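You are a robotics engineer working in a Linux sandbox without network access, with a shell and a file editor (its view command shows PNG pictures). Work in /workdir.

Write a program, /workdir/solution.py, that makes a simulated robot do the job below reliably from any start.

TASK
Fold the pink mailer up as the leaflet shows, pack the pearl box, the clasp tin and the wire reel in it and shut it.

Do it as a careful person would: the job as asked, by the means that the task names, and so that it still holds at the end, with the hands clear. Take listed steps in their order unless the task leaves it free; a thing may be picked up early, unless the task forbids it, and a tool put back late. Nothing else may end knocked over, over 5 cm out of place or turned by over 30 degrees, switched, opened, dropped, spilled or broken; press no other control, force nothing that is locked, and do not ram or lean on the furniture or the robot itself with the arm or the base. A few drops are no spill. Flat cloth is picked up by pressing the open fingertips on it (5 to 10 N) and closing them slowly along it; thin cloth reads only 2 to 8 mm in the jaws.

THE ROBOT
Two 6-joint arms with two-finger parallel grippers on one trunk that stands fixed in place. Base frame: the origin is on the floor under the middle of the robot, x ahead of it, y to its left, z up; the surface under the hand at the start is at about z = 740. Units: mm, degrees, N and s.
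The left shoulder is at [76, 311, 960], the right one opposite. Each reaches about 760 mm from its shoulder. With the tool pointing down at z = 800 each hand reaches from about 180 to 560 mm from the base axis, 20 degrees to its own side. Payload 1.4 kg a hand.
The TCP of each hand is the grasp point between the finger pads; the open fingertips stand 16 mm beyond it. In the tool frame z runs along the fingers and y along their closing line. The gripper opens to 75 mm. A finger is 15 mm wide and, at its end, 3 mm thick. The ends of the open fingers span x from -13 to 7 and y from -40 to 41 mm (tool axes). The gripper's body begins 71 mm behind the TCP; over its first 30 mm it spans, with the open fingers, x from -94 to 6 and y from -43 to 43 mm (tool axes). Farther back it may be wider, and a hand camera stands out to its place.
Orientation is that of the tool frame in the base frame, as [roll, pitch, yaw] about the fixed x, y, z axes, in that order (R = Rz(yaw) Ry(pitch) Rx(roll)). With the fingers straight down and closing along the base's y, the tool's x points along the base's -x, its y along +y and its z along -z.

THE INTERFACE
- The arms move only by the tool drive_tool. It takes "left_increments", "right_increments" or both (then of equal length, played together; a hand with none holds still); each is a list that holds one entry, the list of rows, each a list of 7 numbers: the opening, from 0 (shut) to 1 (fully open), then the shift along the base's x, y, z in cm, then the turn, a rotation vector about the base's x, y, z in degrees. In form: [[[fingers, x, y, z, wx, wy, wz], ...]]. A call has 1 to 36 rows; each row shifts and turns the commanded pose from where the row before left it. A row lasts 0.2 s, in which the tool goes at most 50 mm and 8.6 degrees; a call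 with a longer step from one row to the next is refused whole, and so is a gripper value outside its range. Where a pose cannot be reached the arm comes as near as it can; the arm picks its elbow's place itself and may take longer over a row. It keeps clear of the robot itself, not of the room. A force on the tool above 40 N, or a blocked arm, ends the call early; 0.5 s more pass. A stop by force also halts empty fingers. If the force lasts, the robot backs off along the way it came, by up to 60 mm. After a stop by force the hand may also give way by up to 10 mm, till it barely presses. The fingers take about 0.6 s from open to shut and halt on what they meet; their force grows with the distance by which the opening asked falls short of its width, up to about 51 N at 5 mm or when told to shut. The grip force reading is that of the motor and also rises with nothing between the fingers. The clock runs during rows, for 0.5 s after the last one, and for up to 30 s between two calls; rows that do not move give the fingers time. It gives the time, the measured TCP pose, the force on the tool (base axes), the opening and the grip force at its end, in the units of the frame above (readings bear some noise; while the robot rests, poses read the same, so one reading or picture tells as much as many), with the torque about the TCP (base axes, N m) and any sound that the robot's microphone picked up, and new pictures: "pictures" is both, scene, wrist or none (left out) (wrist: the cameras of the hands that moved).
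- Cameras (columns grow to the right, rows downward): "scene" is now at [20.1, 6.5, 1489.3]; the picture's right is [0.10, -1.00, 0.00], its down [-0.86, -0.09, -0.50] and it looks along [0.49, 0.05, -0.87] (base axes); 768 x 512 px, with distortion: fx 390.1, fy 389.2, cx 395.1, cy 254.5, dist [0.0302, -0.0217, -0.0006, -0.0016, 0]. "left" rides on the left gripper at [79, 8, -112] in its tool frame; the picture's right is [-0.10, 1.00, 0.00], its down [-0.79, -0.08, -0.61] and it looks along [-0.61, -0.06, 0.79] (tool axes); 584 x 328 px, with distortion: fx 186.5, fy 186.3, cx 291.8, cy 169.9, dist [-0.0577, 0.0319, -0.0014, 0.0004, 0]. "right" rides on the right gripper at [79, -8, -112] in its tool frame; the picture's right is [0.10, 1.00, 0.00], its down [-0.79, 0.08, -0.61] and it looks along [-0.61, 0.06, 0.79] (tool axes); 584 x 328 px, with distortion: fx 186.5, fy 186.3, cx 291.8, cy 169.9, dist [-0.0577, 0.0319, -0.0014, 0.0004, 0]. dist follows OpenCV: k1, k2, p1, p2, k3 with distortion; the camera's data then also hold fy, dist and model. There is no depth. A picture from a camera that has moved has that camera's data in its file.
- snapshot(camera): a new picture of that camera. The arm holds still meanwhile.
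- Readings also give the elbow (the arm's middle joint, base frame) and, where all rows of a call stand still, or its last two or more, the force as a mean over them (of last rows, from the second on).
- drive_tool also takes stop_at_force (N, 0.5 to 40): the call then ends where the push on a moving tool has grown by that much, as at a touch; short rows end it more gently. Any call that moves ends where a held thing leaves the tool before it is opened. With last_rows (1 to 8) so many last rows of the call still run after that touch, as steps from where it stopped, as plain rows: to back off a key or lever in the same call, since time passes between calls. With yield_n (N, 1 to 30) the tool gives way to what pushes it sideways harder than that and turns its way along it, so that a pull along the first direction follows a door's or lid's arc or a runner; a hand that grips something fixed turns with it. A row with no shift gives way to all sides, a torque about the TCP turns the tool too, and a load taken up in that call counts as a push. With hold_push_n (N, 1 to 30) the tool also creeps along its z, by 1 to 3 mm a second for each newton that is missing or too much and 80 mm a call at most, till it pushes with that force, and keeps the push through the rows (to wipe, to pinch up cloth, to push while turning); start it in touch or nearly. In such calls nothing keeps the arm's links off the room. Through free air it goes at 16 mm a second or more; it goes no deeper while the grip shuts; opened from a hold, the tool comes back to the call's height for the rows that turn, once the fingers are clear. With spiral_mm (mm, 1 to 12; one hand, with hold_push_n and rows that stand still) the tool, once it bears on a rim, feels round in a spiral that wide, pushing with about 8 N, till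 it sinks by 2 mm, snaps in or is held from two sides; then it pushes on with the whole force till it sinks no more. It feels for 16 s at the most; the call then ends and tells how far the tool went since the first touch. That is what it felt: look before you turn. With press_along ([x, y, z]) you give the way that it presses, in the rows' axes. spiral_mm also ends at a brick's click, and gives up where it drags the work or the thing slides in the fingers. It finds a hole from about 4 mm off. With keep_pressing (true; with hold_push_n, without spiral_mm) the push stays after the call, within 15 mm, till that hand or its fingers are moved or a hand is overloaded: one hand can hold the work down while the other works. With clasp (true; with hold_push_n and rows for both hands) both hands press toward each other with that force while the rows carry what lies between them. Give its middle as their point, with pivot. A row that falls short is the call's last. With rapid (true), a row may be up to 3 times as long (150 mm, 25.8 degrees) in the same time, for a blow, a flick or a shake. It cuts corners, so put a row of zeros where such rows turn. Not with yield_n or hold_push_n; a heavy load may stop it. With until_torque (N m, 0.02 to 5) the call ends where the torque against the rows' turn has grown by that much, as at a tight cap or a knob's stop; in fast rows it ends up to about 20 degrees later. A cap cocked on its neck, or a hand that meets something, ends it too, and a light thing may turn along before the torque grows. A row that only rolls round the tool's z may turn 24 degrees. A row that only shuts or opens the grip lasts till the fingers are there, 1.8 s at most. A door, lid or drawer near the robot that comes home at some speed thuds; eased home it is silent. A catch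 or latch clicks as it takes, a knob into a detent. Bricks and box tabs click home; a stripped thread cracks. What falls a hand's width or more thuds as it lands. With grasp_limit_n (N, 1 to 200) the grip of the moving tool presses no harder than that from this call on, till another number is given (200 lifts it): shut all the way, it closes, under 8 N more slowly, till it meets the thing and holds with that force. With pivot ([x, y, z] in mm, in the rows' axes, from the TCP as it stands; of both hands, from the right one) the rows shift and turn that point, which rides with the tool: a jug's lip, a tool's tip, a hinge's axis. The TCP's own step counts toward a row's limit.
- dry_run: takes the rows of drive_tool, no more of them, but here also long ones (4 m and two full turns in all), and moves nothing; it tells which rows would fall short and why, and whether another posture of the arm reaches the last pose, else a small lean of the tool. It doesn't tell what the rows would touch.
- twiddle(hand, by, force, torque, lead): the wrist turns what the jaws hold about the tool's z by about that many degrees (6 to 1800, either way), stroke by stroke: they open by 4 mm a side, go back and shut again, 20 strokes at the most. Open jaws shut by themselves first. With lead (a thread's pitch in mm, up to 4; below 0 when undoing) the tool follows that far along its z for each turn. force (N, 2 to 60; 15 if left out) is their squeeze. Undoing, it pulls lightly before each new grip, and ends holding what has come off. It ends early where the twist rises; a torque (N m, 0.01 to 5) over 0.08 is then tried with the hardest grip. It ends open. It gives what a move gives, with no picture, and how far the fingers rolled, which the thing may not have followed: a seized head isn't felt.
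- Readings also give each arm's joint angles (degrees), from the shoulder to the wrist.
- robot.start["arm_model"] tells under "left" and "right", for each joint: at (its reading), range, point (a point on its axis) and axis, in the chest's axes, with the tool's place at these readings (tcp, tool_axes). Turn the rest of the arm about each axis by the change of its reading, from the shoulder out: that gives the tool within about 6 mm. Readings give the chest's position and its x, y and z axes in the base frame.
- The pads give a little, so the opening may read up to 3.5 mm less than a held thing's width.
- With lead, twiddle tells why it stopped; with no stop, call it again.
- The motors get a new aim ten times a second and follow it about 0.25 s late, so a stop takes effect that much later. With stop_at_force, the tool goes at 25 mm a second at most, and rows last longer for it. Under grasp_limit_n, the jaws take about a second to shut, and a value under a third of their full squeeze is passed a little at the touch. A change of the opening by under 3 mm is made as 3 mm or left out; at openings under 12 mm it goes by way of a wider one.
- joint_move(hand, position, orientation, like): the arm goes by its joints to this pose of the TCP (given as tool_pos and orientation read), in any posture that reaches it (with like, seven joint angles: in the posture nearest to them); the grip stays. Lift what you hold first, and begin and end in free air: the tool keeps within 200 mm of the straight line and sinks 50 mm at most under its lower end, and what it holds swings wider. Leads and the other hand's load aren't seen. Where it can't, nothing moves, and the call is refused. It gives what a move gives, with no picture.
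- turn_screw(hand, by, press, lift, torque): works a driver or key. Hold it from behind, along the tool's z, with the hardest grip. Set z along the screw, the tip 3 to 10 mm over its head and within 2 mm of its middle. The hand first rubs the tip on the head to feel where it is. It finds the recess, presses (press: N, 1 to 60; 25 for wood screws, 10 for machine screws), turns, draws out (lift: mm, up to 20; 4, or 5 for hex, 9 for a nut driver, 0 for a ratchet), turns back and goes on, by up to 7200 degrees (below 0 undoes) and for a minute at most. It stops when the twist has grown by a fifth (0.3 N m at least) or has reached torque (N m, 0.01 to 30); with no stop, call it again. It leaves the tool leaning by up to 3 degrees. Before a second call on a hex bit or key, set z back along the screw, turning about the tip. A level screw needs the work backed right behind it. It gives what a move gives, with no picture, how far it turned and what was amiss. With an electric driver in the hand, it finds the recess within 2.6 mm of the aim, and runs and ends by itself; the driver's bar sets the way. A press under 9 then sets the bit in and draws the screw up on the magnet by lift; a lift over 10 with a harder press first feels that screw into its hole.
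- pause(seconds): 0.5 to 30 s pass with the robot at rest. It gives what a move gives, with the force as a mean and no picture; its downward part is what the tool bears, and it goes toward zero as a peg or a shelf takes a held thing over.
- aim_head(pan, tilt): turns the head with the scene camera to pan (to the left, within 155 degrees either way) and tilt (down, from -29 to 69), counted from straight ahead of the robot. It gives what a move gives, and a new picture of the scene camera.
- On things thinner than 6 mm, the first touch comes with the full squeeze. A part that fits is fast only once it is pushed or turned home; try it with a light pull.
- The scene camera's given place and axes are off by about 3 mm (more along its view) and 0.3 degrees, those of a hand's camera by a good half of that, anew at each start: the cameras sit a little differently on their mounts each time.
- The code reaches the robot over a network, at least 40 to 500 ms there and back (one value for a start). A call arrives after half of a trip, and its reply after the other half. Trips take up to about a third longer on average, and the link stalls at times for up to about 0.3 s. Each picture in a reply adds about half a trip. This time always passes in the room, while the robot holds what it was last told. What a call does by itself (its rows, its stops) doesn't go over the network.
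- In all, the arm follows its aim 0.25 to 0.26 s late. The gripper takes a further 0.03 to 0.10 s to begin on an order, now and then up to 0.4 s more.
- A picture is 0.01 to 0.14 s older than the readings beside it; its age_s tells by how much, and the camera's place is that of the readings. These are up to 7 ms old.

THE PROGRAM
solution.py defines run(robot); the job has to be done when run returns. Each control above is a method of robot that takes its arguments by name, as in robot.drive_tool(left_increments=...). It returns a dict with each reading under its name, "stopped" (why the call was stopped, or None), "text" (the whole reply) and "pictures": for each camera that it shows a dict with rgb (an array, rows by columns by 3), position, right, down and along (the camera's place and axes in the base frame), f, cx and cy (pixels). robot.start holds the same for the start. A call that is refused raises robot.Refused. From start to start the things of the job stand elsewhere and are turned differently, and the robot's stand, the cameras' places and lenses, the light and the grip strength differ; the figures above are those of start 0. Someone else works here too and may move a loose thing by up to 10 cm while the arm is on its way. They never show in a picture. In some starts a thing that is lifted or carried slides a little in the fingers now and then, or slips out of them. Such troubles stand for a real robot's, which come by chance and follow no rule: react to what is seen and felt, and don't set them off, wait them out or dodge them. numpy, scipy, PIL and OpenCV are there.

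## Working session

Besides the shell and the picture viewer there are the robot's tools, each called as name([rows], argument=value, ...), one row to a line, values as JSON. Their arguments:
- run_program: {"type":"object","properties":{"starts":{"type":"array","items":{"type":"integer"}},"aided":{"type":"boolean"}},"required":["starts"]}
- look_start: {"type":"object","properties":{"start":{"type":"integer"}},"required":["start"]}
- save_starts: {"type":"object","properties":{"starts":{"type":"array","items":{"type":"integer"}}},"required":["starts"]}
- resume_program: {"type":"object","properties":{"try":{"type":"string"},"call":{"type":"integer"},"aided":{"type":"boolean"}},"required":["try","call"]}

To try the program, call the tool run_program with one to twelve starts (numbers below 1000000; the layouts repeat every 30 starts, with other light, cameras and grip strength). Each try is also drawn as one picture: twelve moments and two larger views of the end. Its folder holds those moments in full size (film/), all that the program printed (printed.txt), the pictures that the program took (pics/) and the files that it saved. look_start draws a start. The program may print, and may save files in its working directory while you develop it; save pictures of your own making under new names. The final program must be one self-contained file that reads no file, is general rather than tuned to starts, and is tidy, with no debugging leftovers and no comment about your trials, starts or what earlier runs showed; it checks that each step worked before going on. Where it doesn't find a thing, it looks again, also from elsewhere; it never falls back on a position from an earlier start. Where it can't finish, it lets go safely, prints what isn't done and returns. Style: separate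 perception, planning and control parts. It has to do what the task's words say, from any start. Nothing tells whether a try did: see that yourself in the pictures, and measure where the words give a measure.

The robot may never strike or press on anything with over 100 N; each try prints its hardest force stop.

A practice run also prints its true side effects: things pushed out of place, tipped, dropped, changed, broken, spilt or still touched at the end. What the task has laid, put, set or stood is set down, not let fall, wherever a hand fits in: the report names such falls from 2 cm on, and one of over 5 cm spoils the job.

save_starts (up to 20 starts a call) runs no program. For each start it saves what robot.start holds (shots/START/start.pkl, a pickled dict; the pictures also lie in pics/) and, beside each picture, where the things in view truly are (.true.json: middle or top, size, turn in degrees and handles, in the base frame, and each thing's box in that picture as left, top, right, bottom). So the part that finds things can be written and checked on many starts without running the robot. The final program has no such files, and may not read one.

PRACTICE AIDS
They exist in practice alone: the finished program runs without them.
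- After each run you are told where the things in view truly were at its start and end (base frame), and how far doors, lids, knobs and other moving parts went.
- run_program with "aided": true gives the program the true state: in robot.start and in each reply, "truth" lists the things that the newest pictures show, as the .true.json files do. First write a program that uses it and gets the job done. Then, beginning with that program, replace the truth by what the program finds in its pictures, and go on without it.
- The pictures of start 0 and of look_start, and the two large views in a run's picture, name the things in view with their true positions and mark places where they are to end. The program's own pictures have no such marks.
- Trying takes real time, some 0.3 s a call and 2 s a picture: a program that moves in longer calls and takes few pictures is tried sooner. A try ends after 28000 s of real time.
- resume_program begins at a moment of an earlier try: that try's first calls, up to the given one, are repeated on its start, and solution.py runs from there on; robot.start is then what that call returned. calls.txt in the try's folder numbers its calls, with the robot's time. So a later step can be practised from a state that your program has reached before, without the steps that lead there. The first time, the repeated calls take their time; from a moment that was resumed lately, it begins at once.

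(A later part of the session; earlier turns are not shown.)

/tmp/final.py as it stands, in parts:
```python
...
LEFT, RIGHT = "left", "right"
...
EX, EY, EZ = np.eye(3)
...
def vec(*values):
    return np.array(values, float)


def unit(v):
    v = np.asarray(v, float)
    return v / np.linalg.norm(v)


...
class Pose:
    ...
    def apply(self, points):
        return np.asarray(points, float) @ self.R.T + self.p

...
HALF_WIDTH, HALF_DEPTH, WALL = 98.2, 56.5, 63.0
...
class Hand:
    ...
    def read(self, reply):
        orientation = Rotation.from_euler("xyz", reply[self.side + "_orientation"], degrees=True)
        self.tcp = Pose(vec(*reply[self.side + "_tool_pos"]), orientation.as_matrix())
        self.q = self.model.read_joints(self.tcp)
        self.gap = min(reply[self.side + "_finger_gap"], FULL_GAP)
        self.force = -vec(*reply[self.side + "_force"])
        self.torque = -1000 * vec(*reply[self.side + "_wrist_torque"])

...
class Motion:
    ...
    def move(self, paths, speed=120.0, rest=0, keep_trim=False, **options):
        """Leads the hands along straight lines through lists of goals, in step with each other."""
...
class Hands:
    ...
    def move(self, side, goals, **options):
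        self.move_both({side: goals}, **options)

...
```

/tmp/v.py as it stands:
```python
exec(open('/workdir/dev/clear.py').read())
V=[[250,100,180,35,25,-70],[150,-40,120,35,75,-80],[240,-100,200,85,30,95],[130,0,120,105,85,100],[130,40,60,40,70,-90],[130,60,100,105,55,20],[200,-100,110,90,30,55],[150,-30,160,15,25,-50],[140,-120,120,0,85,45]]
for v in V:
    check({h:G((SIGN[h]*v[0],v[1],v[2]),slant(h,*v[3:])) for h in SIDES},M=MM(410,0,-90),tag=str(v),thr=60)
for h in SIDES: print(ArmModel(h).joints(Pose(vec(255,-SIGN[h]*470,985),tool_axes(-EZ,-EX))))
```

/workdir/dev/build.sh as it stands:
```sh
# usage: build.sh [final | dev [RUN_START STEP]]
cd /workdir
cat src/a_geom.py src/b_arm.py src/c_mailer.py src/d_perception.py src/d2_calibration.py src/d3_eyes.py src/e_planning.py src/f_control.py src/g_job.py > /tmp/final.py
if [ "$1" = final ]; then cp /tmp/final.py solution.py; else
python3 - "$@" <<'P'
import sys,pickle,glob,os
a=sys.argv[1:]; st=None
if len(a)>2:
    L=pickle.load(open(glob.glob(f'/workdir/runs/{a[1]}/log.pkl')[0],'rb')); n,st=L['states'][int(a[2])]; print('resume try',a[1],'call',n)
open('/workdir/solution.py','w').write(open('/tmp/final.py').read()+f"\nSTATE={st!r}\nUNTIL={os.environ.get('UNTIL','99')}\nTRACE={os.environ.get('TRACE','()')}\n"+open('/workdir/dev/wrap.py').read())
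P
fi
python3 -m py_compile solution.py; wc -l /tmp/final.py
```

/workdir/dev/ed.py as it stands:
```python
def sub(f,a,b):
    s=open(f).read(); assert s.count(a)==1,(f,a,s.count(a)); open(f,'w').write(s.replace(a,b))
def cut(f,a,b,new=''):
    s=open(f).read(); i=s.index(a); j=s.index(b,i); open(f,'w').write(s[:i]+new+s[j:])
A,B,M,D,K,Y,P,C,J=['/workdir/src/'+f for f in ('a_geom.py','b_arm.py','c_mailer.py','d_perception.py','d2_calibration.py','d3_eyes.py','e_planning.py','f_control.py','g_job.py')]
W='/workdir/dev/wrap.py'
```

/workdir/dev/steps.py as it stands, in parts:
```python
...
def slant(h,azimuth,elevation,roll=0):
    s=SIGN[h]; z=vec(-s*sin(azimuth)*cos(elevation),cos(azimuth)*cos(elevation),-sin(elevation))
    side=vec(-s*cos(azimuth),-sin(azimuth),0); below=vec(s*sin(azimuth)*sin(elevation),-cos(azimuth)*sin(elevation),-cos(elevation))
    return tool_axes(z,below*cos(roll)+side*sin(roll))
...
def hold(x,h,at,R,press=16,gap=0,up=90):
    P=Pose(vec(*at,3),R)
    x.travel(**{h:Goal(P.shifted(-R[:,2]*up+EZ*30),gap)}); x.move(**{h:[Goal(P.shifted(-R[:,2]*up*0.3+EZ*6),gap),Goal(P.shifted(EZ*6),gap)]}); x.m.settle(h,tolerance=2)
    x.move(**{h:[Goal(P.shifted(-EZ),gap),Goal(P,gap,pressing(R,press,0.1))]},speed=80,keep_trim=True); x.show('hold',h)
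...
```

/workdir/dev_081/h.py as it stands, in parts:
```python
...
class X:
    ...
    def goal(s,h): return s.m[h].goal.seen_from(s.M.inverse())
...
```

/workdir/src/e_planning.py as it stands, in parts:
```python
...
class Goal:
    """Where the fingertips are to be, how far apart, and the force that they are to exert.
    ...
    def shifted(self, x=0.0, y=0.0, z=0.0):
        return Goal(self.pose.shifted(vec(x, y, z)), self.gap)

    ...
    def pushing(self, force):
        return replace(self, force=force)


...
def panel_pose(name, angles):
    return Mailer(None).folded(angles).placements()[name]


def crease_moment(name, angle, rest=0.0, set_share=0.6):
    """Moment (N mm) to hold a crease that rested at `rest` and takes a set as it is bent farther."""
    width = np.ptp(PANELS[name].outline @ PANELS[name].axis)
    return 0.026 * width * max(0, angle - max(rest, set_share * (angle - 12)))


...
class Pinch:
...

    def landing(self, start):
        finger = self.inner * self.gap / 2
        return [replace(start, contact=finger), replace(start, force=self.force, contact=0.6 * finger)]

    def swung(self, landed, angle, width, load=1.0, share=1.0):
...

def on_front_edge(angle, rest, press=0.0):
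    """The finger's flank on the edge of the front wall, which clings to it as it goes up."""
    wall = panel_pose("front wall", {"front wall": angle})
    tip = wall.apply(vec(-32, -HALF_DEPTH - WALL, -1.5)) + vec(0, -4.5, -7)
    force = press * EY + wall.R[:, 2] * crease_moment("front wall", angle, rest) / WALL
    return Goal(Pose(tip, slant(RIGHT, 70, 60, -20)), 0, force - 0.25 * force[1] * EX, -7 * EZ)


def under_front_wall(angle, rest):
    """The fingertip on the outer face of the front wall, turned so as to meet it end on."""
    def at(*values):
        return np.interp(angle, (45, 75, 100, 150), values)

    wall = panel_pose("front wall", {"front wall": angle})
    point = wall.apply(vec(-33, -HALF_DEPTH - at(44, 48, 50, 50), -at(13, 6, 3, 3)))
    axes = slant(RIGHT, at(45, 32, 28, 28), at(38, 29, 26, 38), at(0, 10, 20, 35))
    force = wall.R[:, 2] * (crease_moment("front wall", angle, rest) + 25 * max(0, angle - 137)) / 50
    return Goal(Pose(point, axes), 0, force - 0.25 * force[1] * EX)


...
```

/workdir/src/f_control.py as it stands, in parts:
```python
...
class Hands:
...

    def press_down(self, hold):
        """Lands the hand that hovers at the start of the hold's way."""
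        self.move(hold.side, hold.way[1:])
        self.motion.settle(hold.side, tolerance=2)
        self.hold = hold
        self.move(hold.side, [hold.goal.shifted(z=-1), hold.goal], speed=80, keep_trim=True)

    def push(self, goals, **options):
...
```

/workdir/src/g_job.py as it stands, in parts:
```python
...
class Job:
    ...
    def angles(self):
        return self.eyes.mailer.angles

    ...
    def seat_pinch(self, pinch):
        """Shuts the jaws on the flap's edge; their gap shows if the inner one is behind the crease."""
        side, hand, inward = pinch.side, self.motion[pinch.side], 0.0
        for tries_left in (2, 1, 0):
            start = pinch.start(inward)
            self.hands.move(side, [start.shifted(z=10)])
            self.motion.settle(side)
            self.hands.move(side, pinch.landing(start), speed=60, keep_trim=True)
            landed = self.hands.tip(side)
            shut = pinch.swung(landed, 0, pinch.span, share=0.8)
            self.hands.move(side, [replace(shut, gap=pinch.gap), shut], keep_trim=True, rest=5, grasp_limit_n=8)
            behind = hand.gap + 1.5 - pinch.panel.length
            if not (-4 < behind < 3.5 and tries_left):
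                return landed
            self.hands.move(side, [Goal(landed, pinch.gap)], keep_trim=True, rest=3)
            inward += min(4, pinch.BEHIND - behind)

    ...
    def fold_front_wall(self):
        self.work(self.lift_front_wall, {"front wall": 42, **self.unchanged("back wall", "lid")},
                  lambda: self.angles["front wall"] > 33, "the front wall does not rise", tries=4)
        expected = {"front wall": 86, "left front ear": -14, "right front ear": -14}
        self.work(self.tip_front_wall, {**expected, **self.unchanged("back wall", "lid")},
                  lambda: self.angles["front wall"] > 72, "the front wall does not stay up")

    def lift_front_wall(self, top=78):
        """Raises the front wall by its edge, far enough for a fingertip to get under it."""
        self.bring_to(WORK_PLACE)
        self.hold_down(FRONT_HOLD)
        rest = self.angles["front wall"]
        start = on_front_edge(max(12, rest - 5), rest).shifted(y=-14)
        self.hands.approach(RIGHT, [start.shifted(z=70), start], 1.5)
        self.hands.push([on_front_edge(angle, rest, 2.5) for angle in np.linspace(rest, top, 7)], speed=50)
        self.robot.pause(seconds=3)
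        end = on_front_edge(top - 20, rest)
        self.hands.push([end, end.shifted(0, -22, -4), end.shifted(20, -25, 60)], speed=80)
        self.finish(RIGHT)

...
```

```bash
cd /workdir && sed -n 196,236p dev/steps.py; python3 - <<'E'
exec(open('dev/ed.py').read())
cut(P,'def on_front_edge','def under_front_wall','''def on_front_edge(angle, rest):
    """The finger's flank under the edge of the front wall, which clings to it as it goes up."""
    wall = panel_pose("front wall", {"front wall": angle})
    tip = wall.apply(vec(-32, -HALF_DEPTH - WALL, -1.5)) + vec(0, -1, -np.interp(angle, (17, 65), (9, 14)))
    force = (np.interp(angle, (35, 60), (1.5, 0)) * EY
             + wall.R[:, 2] * crease_moment("front wall", angle, rest) / WALL)
    return Goal(Pose(tip, slant(RIGHT, 52, 47, -62)), 0, force - 0.25 * force[1] * EX)


''')
sub(J,'start = on_front_edge(max(12, rest - 5), rest).shifted(y=-14)','start = on_front_edge(max(14, rest - 5), rest).shifted(y=-16)')
sub(J,'on_front_edge(angle, rest, 2.5) for','on_front_edge(angle, rest) for')
sub(J,'def lift_front_wall(self, top=78)','def lift_front_wall(self, top=72)')
sub(J,'lambda: self.angles["front wall"] > 33, "the front wall does not rise"','lambda: self.angles["front wall"] > 30, "the front wall does not rise"')
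sub(P,'''    def landing(self, start):
        finger = self.inner * self.gap / 2
        return [replace(start, contact=finger), replace(start, force=self.force, contact=0.6 * finger)]
''','''    def landed(self, start):
        return replace(start, force=self.force, contact=0.3 * self.inner * self.gap)
''')
sub(J,'''            self.hands.move(side, pinch.landing(start), speed=60, keep_trim=True)
''','''            self.hands.bear_on(side, pinch.landed(start))
''')
sub(C,'''        self.move(hold.side, [hold.goal.shifted(z=-1), hold.goal], speed=80, keep_trim=True)
''','''        self.bear_on(hold.side, hold.goal)
''')
sub(C,'''    def press_down(self, hold):''','''    def bear_on(self, side, goal):
        """Touches down gently before it presses with the goal's force."""
        self.move(side, [goal.pushing(2 * unit(goal.force))], speed=30, keep_trim=True)
        self.move(side, [goal], speed=70, keep_trim=True)

    def press_down(self, hold):''')
E
TRACE='(7,"left")' UNTIL=7 sh dev/build.sh dev 095_start0 7
```

```text
def hem_angles(h,a,t): return {h+' outer wall':a,h+' wall top':max(0,(t-18*max(0,1-t/70))/2),h+' inner wall':t-max(0,(t-18*max(0,1-t/70))/2)}
def hem_goal(h,a,t,rho,gap,el,lean,F,Y0=-8,az=90):
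    s=SIGN[h]; P=Mailer(None).folded(hem_angles(h,a,t)).placements()[h+' inner wall']
    R=turn(EX*lean)@slant(h,az,el,90); up=R[:,1]*np.sign(R[:,1]@vec(-s*sin(el),0,cos(el)))
    p=P.apply(vec(s*(168.1+rho),Y0,-1.5-3*max(0,1-(a+t-el-40)/50)*0))
    return G(p-up*gap/2,R,gap,(s*F[0],0,F[1]))
def nudge_goal(h,end,a,O=None):
    P=Mailer(None).folded({end+' wall':a}).placements()[end+' wall']
    R=slant(h,*(O or {'back':(84,36,0),'front':(35,48,-10)}[end])); X,r={'back':(112,125),'front':(70,45)}[end]
    return Goal(Pose(P.apply(vec(SIGN[h]*X,END_SIGN[end]*(56.5+r),-5)),R),0,P.R[:,2]*(40/r if a>85 else 0))
def nudge(x,h):
    s=SIGN[h]
    for end in ('back','front'):
        g=nudge_goal(h,end,52); out=Goal(g.pose.shifted(vec(s*70,-15,25) if end=='back' else vec(s*20,-10,60)))
        x.travel(**{h:out}); x.move(**{h:g}); x.m.settle(h,tolerance=2)
        push(x,[nudge_goal(h,end,a) for a in (70,94)],speed=50); x.m.settle(h); x.see(); x.show('nudge',h)
        g=nudge_goal(h,end,80); push(x,[g,Goal(g.pose.shifted(vec(s*90,0,20) if end=='back' else vec(s*20,-10,60)))]+([Goal(g.pose.shifted(vec(s*120,-90,20)))] if end=='back' else []))
HEM=[(8,24,45,0,30,0,(0,0.4)),(30,37,45,0,28,0,(-0.5,0.2)),(50,44,45,0,24,4,(-0.8,0)),(55,48,45,30,22,6,(-0.8,0)),(60,54,45,60,20,8,(-1,-0.3)),(70,75,45,60,32,18,(-1.2,-1)),
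     (78,100,47,56,60,30,(-1.2,-1.5)),(85,125,50,50,81,30,(-1.5,-2)),(89,150,50,36,89,30,(-2,-2.5))]
def wing_point(h,b,r=40,along=62,lift=5,bw=87,lid=0):
    P=Mailer(None).folded({'back wall':bw,'lid':lid,h+' lid wing':b}).placements()[h+' lid wing']
    return P.apply(vec(SIGN[h]*(87+r),119.5+along,lift)),P.R[:,2]
def flatten(x,h):
    R=slant(h,35,40,0); g=lambda b: G(wing_point(h,b)[0],R)
    x.travel(**{h:Goal(g(45).pose.shifted(-R[:,2]*50))}); x.move(**{h:[g(45),g(15),g(-18)]},speed=60); x.m.settle(h,tolerance=2); x.see(); x.show('flat',h)
    x.move(**{h:[g(20),Goal(g(20).pose.shifted(-R[:,2]*70))]})
def side(x,h,trace=True,fix=True):
    press_on(x,OTHER[h],holder(OTHER[h],-58,-9,14,62,12),[(-10,-30,110),(0,-5,50)]); s=SIGN[h]; R=slant(h,78,30,90)
    if fix: nudge(x,h)
    else: flatten(x,h)
    x.travel(**{h:G((s*255,-8,70),R)}); x.move(**{h:G((s*245,-8,8),R)}); x.m.settle(h)
    x.move(**{h:G((s*217,-8,8),R)},speed=40,keep_trim=True)
    push(x,[hem_goal(h,*w,az=np.interp(w[4],(30,70),(78,90))) for w in HEM]+[hem_goal(h,90,166,48,22,90,30,(-1,-2))],speed=50); x.see(); x.show('166',h)
    g=hem_goal(h,90,180,45,10,90,30,(0,0)); push(x,[replace(g,gap=20)],speed=50)
    x.m.set_gap({h:0},limit=200); x.see(); x.show('pinch',h)
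    x.m.set_gap({h:30}); x.move(**{h:Goal(g.pose.shifted(-g.pose.R[:,2]*70),30)})
    R=slant(h,40,70,0)
    x.move(**{h:[G((s*94,-5,85),R),G((s*94,-5,71),R)]}); x.m.settle(h,tolerance=2)
    x.move(**{h:[G((s*94,-5,66),R),Goal(Pose(vec(s*94,-5,66),R),0,pressing(R,14,0.1))]},speed=50,keep_trim=True)
    x.move(**{h:[G((s*94,-5,68),R),G((s*94,-5,110),R)]}); x.see(); x.show('off',h)
    park(x,h); let_go(x)
resume try 095_start0 call 367
2147 /tmp/final.py
```

resume_program(try="095_start0", call=367, aided=true)

```text
start 0: the program ran to its end; ended at 911 s after 193 calls; force stops 0; side effects: none; picture: runs/096_start0/film.png
truly, at the start (base frame, mm): pink mailer middle [439.0, -56.0, 741.0], turned -143.0 degrees; pearl box middle [451.0, 373.0, 748.0], turned -125.0 degrees; pink mailer inside top [441.0, -59.0, 743.0], turned -143.0 degrees; clasp tin middle [552.0, 259.0, 748.0], turned -92.0 degrees; wire reel middle [483.0, -372.0, 748.0], turned -82.0 degrees; pink mailer right outer wall middle [335.0, -135.0, 741.0], turned to -0.0 degrees (shut 90.0, open 0.0); pink mailer right front ear middle [291.0, -60.0, 741.0], turned to -0.0 degrees (shut 90.0, open 0.0); pink mailer right wall top middle [308.0, -156.0, 741.0], turned to -0.0 degrees (shut 90.0, open 0.0); pink mailer right inner wall middle [281.0, -177.0, 741.0], turned to -0.0 degrees (shut 90.0, open 0.0); pink mailer right back ear middle [396.0, -198.0, 741.0], turned to 0.0 degrees (shut 90.0, open 0.0); pink mailer front wall middle [385.0, 13.0, 741.0], turned to 0.0 degrees (shut 90.0, open 0.0); pink mailer back wall middle [492.0, -126.0, 741.0], turned to -0.0 degrees (shut 90.0, open 0.0); pink mailer right lid wing middle [457.0, -262.0, 741.0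], turned to 0.0 degrees (shut 90.0, open 0.0); pink mailer lid middle [545.0, -195.0, 741.0], turned to -0.0 degrees (shut 90.0, open 0.0); pink mailer left front ear middle [481.0, 86.0, 741.0], turned to -0.0 degrees (shut 90.0, open 0.0); pink mailer left outer wall middle [542.0, 23.0, 741.0], turned to -0.0 degrees (shut 90.0, open 0.0)
truly, at the end (base frame, mm): pink mailer middle [444.0, -2.0, 741.0], turned -91.0 degrees; pearl box middle [442.0, 434.0, 748.0], turned -160.0 degrees; pink mailer inside top [448.0, -2.0, 743.0], turned -91.0 degrees; clasp tin middle [560.0, 416.0, 748.0], turned -73.0 degrees; wire reel middle [474.0, -438.0, 748.0], turned -91.0 degrees; pink mailer left inner wall middle [445.0, 112.0, 810.0], turned to 60.9 degrees (shut 90.0, open 0.0); pink mailer left wall top middle [445.0, 139.0, 792.0], turned to 41.8 degrees (shut 90.0, open 0.0); pink mailer right lid wing middle [516.0, -113.0, 859.0], turned to -1.4 degrees (shut 90.0, open 0.0); pink mailer left lid wing middle [518.0, 107.0, 859.0], turned to 1.4 degrees (shut 90.0, open 0.0); pink mailer right inner wall middle [441.0, -199.0, 752.0], turned to 20.0 degrees (shut 90.0, open 0.0); pink mailer right front ear middle [408.0, -97.0, 774.0], turned to 89.5 degrees (shut 90.0, open 0.0); pink mailer left front ear middle [410.0, 95.0, 774.0], turned to 86.4 degrees (shut 90.0, open 0.0); pink mailer left outer wall middle [445.0, 118.0, 765.0], turned to 47.5 degrees (shut 90.0, open 0.0); pink mailer right wall top middle [442.0, -167.0, 742.0], turned to 0.1 degrees (shut 90.0, open 0.0); pink mailer right back ear middle [479.0, -98.0, 775.0], turned to 88.1 degrees (shut 90.0, open 0.0); pink mailer right outer wall middle [442.0, -132.0, 742.0], turned to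 0.1 degrees (shut 90.0, open 0.0)
truly, parts that move: pink mailer right outer wall turns from 90 (shut) to 0 (open) degrees: -0 at the start, -0.1 to 0.8 on the way, 0.1 at the end; pink mailer right front ear turns from 90 (shut) to 0 (open) degrees: -0 at the start, -17.5 to 170 on the way, 89.5 at the end; pink mailer right wall top turns from 90 (shut) to 0 (open) degrees: -0 at the start, -0.6 to 0.4 on the way, 0.1 at the end; pink mailer right inner wall turns from 90 (shut) to 0 (open) degrees: -0 at the start, -0 to 44.9 on the way, 20 at the end; pink mailer right back ear turns from 90 (shut) to 0 (open) degrees: 0 at the start, -9.9 to 154.3 on the way, 88.1 at the end; pink mailer front wall turns from 90 (shut) to 0 (open) degrees: 0 at the start, 0 to 142.9 on the way, 84.1 at the end; pink mailer back wall turns from 90 (shut) to 0 (open) degrees: -0 at the start, -0 to 139.7 on the way, 81.3 at the end; pink mailer right lid wing turns from 90 (shut) to 0 (open) degrees: 0 at the start, -13.8 to 42.6 on the way, -1.4 at the end
 redo 560 left side wall does not lock LOW 49/48 LWT 28/42 LIW 77/61 BW 81/81 FW 84/84 lid 2/1 LLW 2/1
FAILED step 7 560 Failure('the left side wall does not lock')
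calls 560 t 909 cpu 6
```

```bash
cd /workdir && python3 dev/v.py 096_start0 384 545 l LOW,LWT,LIW,BW,FW,LBE,LFE,lid | grep -v hold_down | sed 's/\[44[0-9], -*[0-9]\] -9[0-9] t0//'; ls runs/096_start0/pics | grep left.png | tr '\n' ' '
```

```text
384 right_wal l[-180 125 124] e[2 3 3] F[-1 3 0] g0 =>  BW71 FW78 LBE90 LFE86 LIW18? LOW0? LWT0? lid-1
387 right_wal l[-182 121 120] e[0 -2 -2] F[0 2 0] g0 =>  BW71 FW78 LBE90 LFE86 LIW18? LOW0? LWT0? lid-1
390 right_wal l[-113 140 96] e[-1 2 -1] F[0 7 0] g0 =>  BW71 FW78 LBE90 LFE86? LIW18? LOW0? LWT0? lid-1
393 right_wal l[-114 136 90] e[-2 -2 -7] F[-1 4 -1] g0 =>  BW71 FW78 LBE90 LFE86? LIW18? LOW0? LWT0? lid-1
396 right_wal l[-110 137 97] e[2 0 0] F[1 -7 0] g0 =>  BW71 FW78 LBE90 LFE86? LIW18? LOW0? LWT0? lid-1
399 right_wal l[-112 137 99] e[0 -1 2] F[0 -4 0] g0 =>  BW71 FW78 LBE90 LFE86? LIW18? LOW0? LWT0? lid-1
402 right_wal l[-114 103 114] e[-2 -1 -4] F[1 -2 0] g0 =>  BW78 FW78 LBE90 LFE86? LIW18? LOW0? LWT0? lid0
405 right_wal l[-115 55 123] e[-3 2 -3] F[2 -3 2] g0 =>  BW92 FW78 LBE90 LFE86 LIW18? LOW0? LWT0? lid3
408 right_wal l[-114 54 126] e[-2 1 -1] F[1 -7 1] g0 =>  BW92 FW78 LBE90 LFE86 LIW18? LOW0? LWT0? lid3
411 right_wal l[-112 54 127] e[0 1 1] F[2 -3 1] g0 =>  BW92 FW78 LBE90 LFE86 LIW18? LOW0? LWT0? lid4
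414 right_wal l[-112 54 126] e[0 1 0] F[2 -2 0] g0 =>  BW92 FW78 LBE90 LFE86 LIW18? LOW0? LWT0? lid4
417 right_wal l[-113 83 122] e[-1 -1 -2] F[-2 5 0] g0 =>  BW85 FW78 LBE90 LFE86? LIW18? LOW0? LWT0? lid2
420 right_wal l[-202 81 142] e[0 -2 -1] F[-1 4 2] g0 =>  BW81 FW78 LBE90? LFE86 LIW18 LOW0? LWT0? lid1
423 right_wal l[-233 -7 141] e[-1 0 -2] F[2 -4 1] g0 =>  BW81 FW78 LBE90? LFE86 LIW18 LOW0? LWT0? lid1
426 right_wal l[-92 -98 93] e[-2 0 -1] F[0 -1 0] g0 =>  BW81 FW78 LBE90 LFE86 LIW18? LOW0 LWT0? lid1
429 right_wal l[-90 -99 93] e[0 -1 -1] F[0 1 1] g0 =>  BW81 FW78 LBE90? LFE86 LIW18? LOW0 LWT0? lid1
432 right_wal l[-68 -88 35] e[2 0 1] F[0 2 -2] g0 =>  BW81 FW78 LBE90 LFE86 LIW18? LOW0 LWT0 lid1?
435 right_wal l[-69 -78 42] e[1 -1 0] F[-1 0 0] g0 =>  BW81 FW78 LBE90 LFE86 LIW18? LOW0 LWT0 lid1?
438 right_wal l[-69 -62 45] e[1 -3 -1] F[0 3 -1] g0 =>  BW81 FW92 LBE90 LFE86 LIW18? LOW0 LWT0 lid1?
441 right_wal l[-70 -61 45] e[0 -3 -1] F[0 3 0] g0 =>  BW81 FW92 LBE90 LFE86 LIW18? LOW0 LWT0 lid1?
444 right_wal l[-70 -61 45] e[0 -3 -2] F[1 4 -1] g0 =>  BW81 FW92 LBE90 LFE86 LIW18? LOW0 LWT0 lid1?
447 right_wal l[-70 -61 45] e[0 -3 -1] F[0 3 -1] g0 =>  BW81 FW92 LBE90 LFE86 LIW18? LOW0 LWT0 lid1?
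450 right_wal l[-72 -73 44] e[-2 -4 -1] F[-1 -2 1] g0 =>  BW81 FW85 LBE90 LFE86 LIW18? LOW0 LWT0 lid1?
453 right_wal l[-92 -81 104] e[-2 -2 -1] F[0 -1 2] g0 =>  BW81 FW85 LBE90? LFE86 LIW18? LOW0 LWT0? lid1
456 roll_side l[-253 -9 70] e[2 -1 0] F[-1 1 -1] g0 =>  BW81 FW85 LBE90? LFE86? LIW18 LOW0? LWT0 lid1
459 roll_side l[-255 -8 70] e[0 0 0] F[-2 3 -1] g0 =>  BW81 FW85 LBE90? LFE86? LIW18 LOW0 LWT0 lid1
462 roll_side l[-248 -9 7] e[-3 -1 -1] F[-1 0 0] g0 =>  BW81 FW85 LBE90? LFE86? LIW18 LOW0 LWT0 lid1
465 roll_side l[-245 -9 7] e[0 -1 -1] F[2 -1 0] g0 =>  BW81 FW85 LBE90? LFE86? LIW18 LOW0 LWT0 lid1
468 roll_side l[-244 -9 6] e[1 -1 -2] F[-2 2 -2] g0 =>  BW81 FW85 LBE90? LFE86? LIW18 LOW0 LWT0 lid1
471 roll_side l[-245 -7 7] e[0 1 -1] F[2 -2 2] g0 =>  BW81 FW85 LBE90? LFE86? LIW18 LOW0 LWT0 lid1
474 roll_side l[-216 -8 8] e[1 0 0] F[2 -2 0] g0 =>  BW81 FW85 LBE90? LFE86 LIW18 LOW0 LWT0 lid1
477 roll_side l[-207 -7 34] e[-1 1 -1] F[2 -2 2] g0 =>  BW81 FW85 LBE90 LFE86 LIW23 LOW7 LWT4 lid1?
480 roll_side l[-179 -7 75] e[-2 1 -3] F[3 -4 2] g0 =>  BW81 FW85 LBE90 LFE86 LIW31 LOW27 LWT8 lid1
483 roll_side l[-142 -8 99] e[-2 0 -2] F[3 -1 1] g0 =>  BW81 FW85 LBE90 LFE86 LIW31 LOW51 LWT8 lid1
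486 roll_side l[-133 -7 89] e[-1 1 -1] F[1 -1 -1] g30 =>  BW81 FW85 LBE90 LFE86 LIW31 LOW60 LWT8 lid1
489 roll_side l[-125 -7 76] e[-1 -1 -1] F[2 -1 -1] g60 =>  BW81 FW85 LBE90 LFE86 LIW31 LOW67 LWT8 lid1
492 roll_side l[-97 -5 71] e[0 -2 2] F[2 -3 1] g60 =>  BW81 FW85 LBE90 LFE90 LIW28 LOW90 LWT8 lid1
495 roll_side l[-83 -1 63] e[2 1 4] F[1 2 -2] g56 =>  BW81 FW84 LBE96 LFE100 LIW39 LOW91 LWT47 lid1
498 roll_side l[-72 -1 48] e[7 5 7] F[-1 -3 -2] g49 =>  BW81 FW84 LBE93 LFE91 LIW48 LOW90 LWT69 lid1
501 roll_side l[-78 -2 28] e[5 5 4] F[1 -3 0] g36 =>  BW82 FW84 LBE93 LFE90 LIW73 LOW90 LWT75 lid1?
504 roll_side l[-85 -3 22] e[4 5 3] F[3 2 -2] g27 =>  BW82 FW84 LBE89 LFE89 LIW84 LOW89 LWT76 lid1?
507 roll_side l[-90 -3 22] e[5 5 2] F[-3 -4 2] g18 =>  BW82 FW84 LBE89 LFE89 LIW94 LOW89 LWT76 lid1
510 roll_side l[-94 -3 21] e[0 5 2] F[-2 -2 0] g8 =>  BW82 FW84 LBE90 LFE90 LIW113 LOW90 LWT67 lid1
513 roll_side l[-94 -3 22] e[0 5 2] F[-1 0 0] g30 =>  BW82 FW84 LBE89 LFE89 LIW102 LOW89 LWT65 lid1
516 roll_side l[-96 -42 80] e[-1 1 0] F[-1 -1 1] g30 =>  BW81 FW84 LBE88 LFE86 LIW64 LOW58 LWT43 lid1
519 roll_side l[-95 -5 84] e[-1 0 -1] F[3 3 0] g0 =>  BW81 FW84 LBE88 LFE86 LIW61 LOW50 LWT42 lid1
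522 roll_side l[-93 -5 72] e[1 0 1] F[2 4 0] g0 =>  BW81 FW84 LBE88 LFE86 LIW70 LOW48 LWT46 lid1
525 roll_side l[-94 -4 69] e[0 1 3] F[1 0 -3] g0 =>  BW81 FW84 LBE88 LFE86 LIW71 LOW47 LWT47 lid1
528 roll_side l[-94 -3 68] e[0 2 2] F[1 3 -16] g0 =>  BW82 FW84 LBE88 LFE86 LIW72 LOW47 LWT47 lid1
531 roll_side l[-95 -3 70] e[-1 2 2] F[-2 -4 0] g0 =>  BW82 FW84 LBE89 LFE86 LIW72 LOW47 LWT47 lid1
534 roll_side l[-96 -6 109] e[-2 -1 -1] F[1 2 1] g0 =>  BW81 FW84 LBE89 LFE86 LIW61 LOW48 LWT42 lid1
537 finish l[-202 -52 191] e[-2 0 1] F[1 -4 -1] g0 =>  BW81 FW84 LBE89 LFE86 LIW61 LOW48? LWT42? lid1
540 finish l[-202 -54 191] e[-1 -2 1] F[-1 0 0] g0 =>  BW81 FW84 LBE89 LFE86 LIW61 LOW48? LWT42? lid1
543 finish l[-202 -54 191] e[-2 -2 1] F[0 0 0] g0 =>  BW81 FW84 LBE89 LFE86 LIW61 LOW48? LWT42? lid1
420_left.png 424_left.png 427_left.png 430_left.png 433_left.png 436_left.png 439_left.png 442_left.png 445_left.png 448_left.png 451_left.png 454_left.png 457_left.png 460_left.png 463_left.png 466_left.png 469_left.png 472_left.png 475_left.png 478_left.png 481_left.png 484_left.png 487_left.png 490_left.png 493_left.png 496_left.png 499_left.png 502_left.png 505_left.png 508_left.png 511_left.png 514_left.png 517_left.png 520_left.png 523_left.png 526_left.png 529_left.png 532_left.png 535_left.png 538_left.png 541_left.png 544_left.png 547_left.png 550_left.png 553_left.png 556_left.png 559_left.png 562_left.png 565_left.png 568_left.png 571_left.png 574_left.png 577_left.png 580_left.png 583_left.png 586_left.png 589_left.png 592_left.png 595_left.png 598_left.png 601_left.png 604_left.png 607_left.png 609_left.png 
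```

```bash
cd /workdir && grep -rhi "click" runs/0[3-8]*/printed.txt | cut -c1-170 | sort | uniq -c | sort -rn | head -12; for r in "095_start0 196 206" "095_start8 216 226" "095_start3 228 236"; do python3 dev/v.py $r r | grep tip_back; done; grep -h "fold_back_wall" runs/095*/verbose.txt; python3 dev/v.py 095_start8 420 452 lr LOW,LWT,LIW,BW,FW | grep -v hold_down; tail -12 runs/095_start8/verbose.txt
```

```text
      1    ! 335 heard: click, click
      1    ! 287 heard: click, click
197 tip_back_ r[164 95 48] e[-1 1 -1] F[1 4 -1] g0
198 tip_back_ r[72 104 35] e[2 5 0] F[0 -5 2] g0
199 tip_back_ r[71 102 34] e[1 2 0] F[-1 -2 0] g0
200 tip_back_ r[70 98 34] e[0 -1 -1] F[-1 0 0] g0
201 tip_back_ r[70 32 32] e[0 20 0] F[-1 -3 -9] g0
202 tip_back_ r[70 31 32] e[0 19 -1] F[0 -4 -9] g0
203 tip_back_ r[70 31 32] e[0 19 -1] F[0 -7 -8] g0
204 tip_back_ r[168 74 67] e[-2 -1 0] F[1 5 0] g0
216 tip_back_ r[71 102 35] e[1 3 0] F[-2 -4 0] g0
217 tip_back_ r[71 100 36] e[1 1 0] F[-2 -2 1] g0
218 tip_back_ r[68 20 38] e[-2 8 6] F[-1 -6 -8] g0
219 tip_back_ r[68 19 36] e[-2 7 3] F[-2 -2 -10] g0
220 tip_back_ r[68 19 35] e[-2 7 3] F[1 -9 -10] g0
221 tip_back_ r[68 18 34] e[-2 6 2] F[0 -8 -11] g0
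222 tip_back_ r[68 17 34] e[-2 5 1] F[1 -7 -10] g0
223 tip_back_ r[167 75 64] e[-3 1 -4] F[2 6 -1] g0
228 tip_back_ r[68 22 35] e[-2 10 2] F[2 -11 -10] g0
229 tip_back_ r[68 22 34] e[-2 10 2] F[1 -10 -9] g0
230 tip_back_ r[68 21 33] e[-2 9 1] F[1 -6 -9] g0
231 tip_back_ r[68 21 33] e[-2 9 0] F[2 -8 -9] g0
232 tip_back_ r[170 76 66] e[0 1 -1] F[1 3 0] g0
173 fold_back_wall [412. -85.] -125 d[-2.  2.] 0 t0 BW 55/56 lid 2/0 RLW 6/3
211 fold_back_wall [437.   0.] -90 d[-5.  2.] 1 t0 BW 79/81 lid 1/-1 LBE -4/-1? RBE 1/1 RLW -0/-2
199 fold_back_wall [405. -75.] -123 d[1. 0.] 0 t0 BW 55/56 lid 2/1 RLW 3/3
239 fold_back_wall [440.   3.] -88 d[ 1. -0.] -0 t0 BW 85/84 lid -1/-0 LBE -10/-10 RBE -5/-7? RLW -3/-4
186 fold_back_wall [408. -83.] -129 d[-2.  1.] 0 t0 BW 56/56 lid 1/0 RLW 6/3
230 fold_back_wall [441.   3.] -88 d[-3.  0.] 1 t0 BW 85/85 lid -0/0 LBE -13/-11 RBE -7/-8 RLW -3/-4
420 right_wal l[-91 -99 94] e[-1 -1 1] F[3 0 0] g0 r[57 -9 5] e[-1 0 2] F[-1 2 -16] g0
421 right_wal l[-69 -88 32] e[1 1 -2] F[1 1 2] g0 r[57 -9 5] e[-1 0 2] F[0 2 -16] g0
422 right_wal l[-71 -60 44] e[-1 -2 -3] F[1 4 0] g0 r[56 -10 4] e[-2 -1 1] F[0 1 -16] g0
423 right_wal l[-71 -60 44] e[-1 -2 -2] F[0 2 2] g0 r[56 -10 5] e[-2 -1 2] F[0 0 -15] g0
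424 right_wal l[-71 -60 44] e[-1 -2 -3] F[0 1 0] g0 r[56 -10 5] e[-2 -1 2] F[0 0 -16] g0
425 right_wal l[-71 -60 44] e[-1 -2 -2] F[0 0 1] g0 r[56 -10 5] e[-2 -1 2] F[0 -1 -15] g0
426 right_wal l[-89 -77 108] e[1 2 3] F[-1 0 1] g0 r[58 -8 4] e[0 1 1] F[-2 3 -17] g0
427 roll_side l[-255 -8 70] e[0 0 0] F[0 0 0] g0 r[58 -9 5] e[0 0 2] F[-1 2 -16] g0
428 roll_side l[-243 -7 5] e[2 1 -3] F[0 1 -1] g0 r[58 -9 5] e[0 0 2] F[-1 2 -16] g0
429 roll_side l[-245 -9 6] e[0 -1 -2] F[-1 0 0] g0 r[58 -9 5] e[0 0 2] F[-1 2 -16] g0
430 roll_side l[-244 -9 9] e[1 -1 1] F[0 1 1] g0 r[58 -9 5] e[0 0 2] F[-1 2 -14] g0
431 roll_side l[-245 -7 9] e[0 1 1] F[-1 0 0] g0 r[58 -9 5] e[0 0 2] F[-1 2 -16] g0
432 roll_side l[-219 -8 6] e[-2 0 -2] F[0 2 -1] g0 r[58 -9 5] e[0 0 2] F[0 3 -15] g0
433 roll_side l[-141 -9 100] e[-1 -1 -1] F[-1 1 -1] g0 r[56 -10 5] e[-2 -1 2] F[-2 2 -15] g0
434 roll_side l[-104 -3 61] e[-7 0 -8] F[4 -1 0] g60 r[57 -9 5] e[-1 0 2] F[-1 1 -15] g0
435 roll_side l[-75 0 41] e[9 8 17] F[3 2 -8] g46 r[56 -9 5] e[-2 0 2] F[-2 2 -15] g0
436 roll_side l[-89 2 38] e[6 10 19] F[-1 -3 -5] g46 r[56 -9 5] e[-2 0 2] F[-1 1 -18] g0
437 roll_side l[-94 1 37] e[1 9 17] F[1 0 -9] g43 r[57 -9 5] e[-1 0 2] F[0 2 -17] g0
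438 roll_side l[-98 2 47] e[-3 10 28] F[3 1 -9] g38 r[57 -9 5] e[-1 0 2] F[0 1 -15] g0
439 roll_side l[-92 37 83] e[2 42 12] F[0 -2 3] g34 r[56 -4 11] e[-2 5 8] F[1 0 -15] g0
440 roll_side l[-96 38 52] e[-2 43 -14] F[-2 -5 1] g34 r[54 -7 5] e[-4 2 2] F[1 1 -13] g0
441 roll_side l[-86 35 109] e[8 40 -1] F[-3 -5 7] g34 r[55 -7 15] e[-3 2 12] F[-4 5 -23] g0
442 finish l[-183 -28 208] e[21 20 18] F[-12 -6 0] g37 r[-10 -30 37] e[-68 -21 34] F[2 13 -26] g0
443 finish l[-192 -35 204] e[12 13 14] F[-10 -10 -1] g40 r[-11 -31 38] e[-69 -22 35] F[3 11 -27] g0
444 finish l[-196 -33 199] e[8 15 9] F[-11 -8 -2] g41 r[-11 -31 38] e[-69 -22 35] F[4 10 -24] g0
445 finish l[-213 -37 189] e[-17 -3 -9] F[-4 -5 -4] g37 r[-29 -46 50] e[-18 -15 12] F[-2 7 -3] g0
446 finish l[-222 -66 175] e[-26 -33 -24] F[1 -3 -1] g2 r[54 -42 106] e[-14 -3 -7] F[-1 1 -1] g0
447 lock_side l[-222 -65 175] e[-1 0 -1] F[1 -2 -1] g16 r[55 -42 107] e[0 0 0] F[-1 1 -1] g0
448 lock_side l[-269 -77 260] e[-2 -1 -4] F[-1 1 1] g16 r[55 -42 107] e[0 0 0] F[0 0 0] g0
449 lock_side l[-208 -49 185] e[-4 -1 -5] F[-2 3 2] g0 r[55 -42 107] e[0 0 0] F[0 2 0] g0
450 lock_side l[-202 -48 191] e[2 0 1] F[0 1 1] g0 r[55 -42 107] e[0 0 0] F[-1 0 -1] g0
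451 lock_side l[-202 -48 191] e[2 0 1] F[-1 0 1] g0 r[55 -42 107] e[0 0 0] F[-1 1 0] g0
452 lock_side l[-202 -48 191] e[2 0 1] F[0 1 0] g0 r[67 -73 201] e[0 1 -2] F[1 0 1] g0
270 fold_front_wall [454.  -2.] -82 d[-3.  2.] 0 t0 FW 15/16 BW 82/83 lid 1/0
277 slide [449.  -0.] -87 d[-2.  1.] -0 t0
297 fold_front_wall [450.  -2.] -86 d[-3.  0.] 1 t0 FW 49/48 BW 81/82 lid 1/1
319 fold_front_wall [452.  -2.] -86 d[-2.  1.] -0 t0 FW 87/87 LFE -12/-13 RFE -12/-13 BW 81/82 lid 2/0
-- 6 folding the four ears in 319 706.9
357 fold_ears [453.  -2.] -86 d[-2.  1.] 0 t0 LBE 90/88 LFE 94/91 BW 74/76 FW 79/78 lid 2/0
369 take_front_wall [436.  -3.] -90 d[-2.  1.] 0 t0
373 bring_to [437.  -4.] -90 d[-2.  1.] -0 t0
406 fold_ears [437.  -4.] -90 d[-3.  1.] -0 t0 RBE 92/91 RFE 92/89 BW 73/74 FW 80/80 lid 1/-1
-- 7 rolling and locking the left side wall 406 873.4
 setback 446 finish ('stopped in row 11 (left hand): the held thing left the tool; the commanded pose is now the measured one',)
456 lock_side [404. 109.] -79 d[ 68. -37.] 48 t9 LOW 59/34 LWT 8/0 LIW -15/2 BW 81/10 FW -5/83 lid 31/-10 LLW -35/1
```

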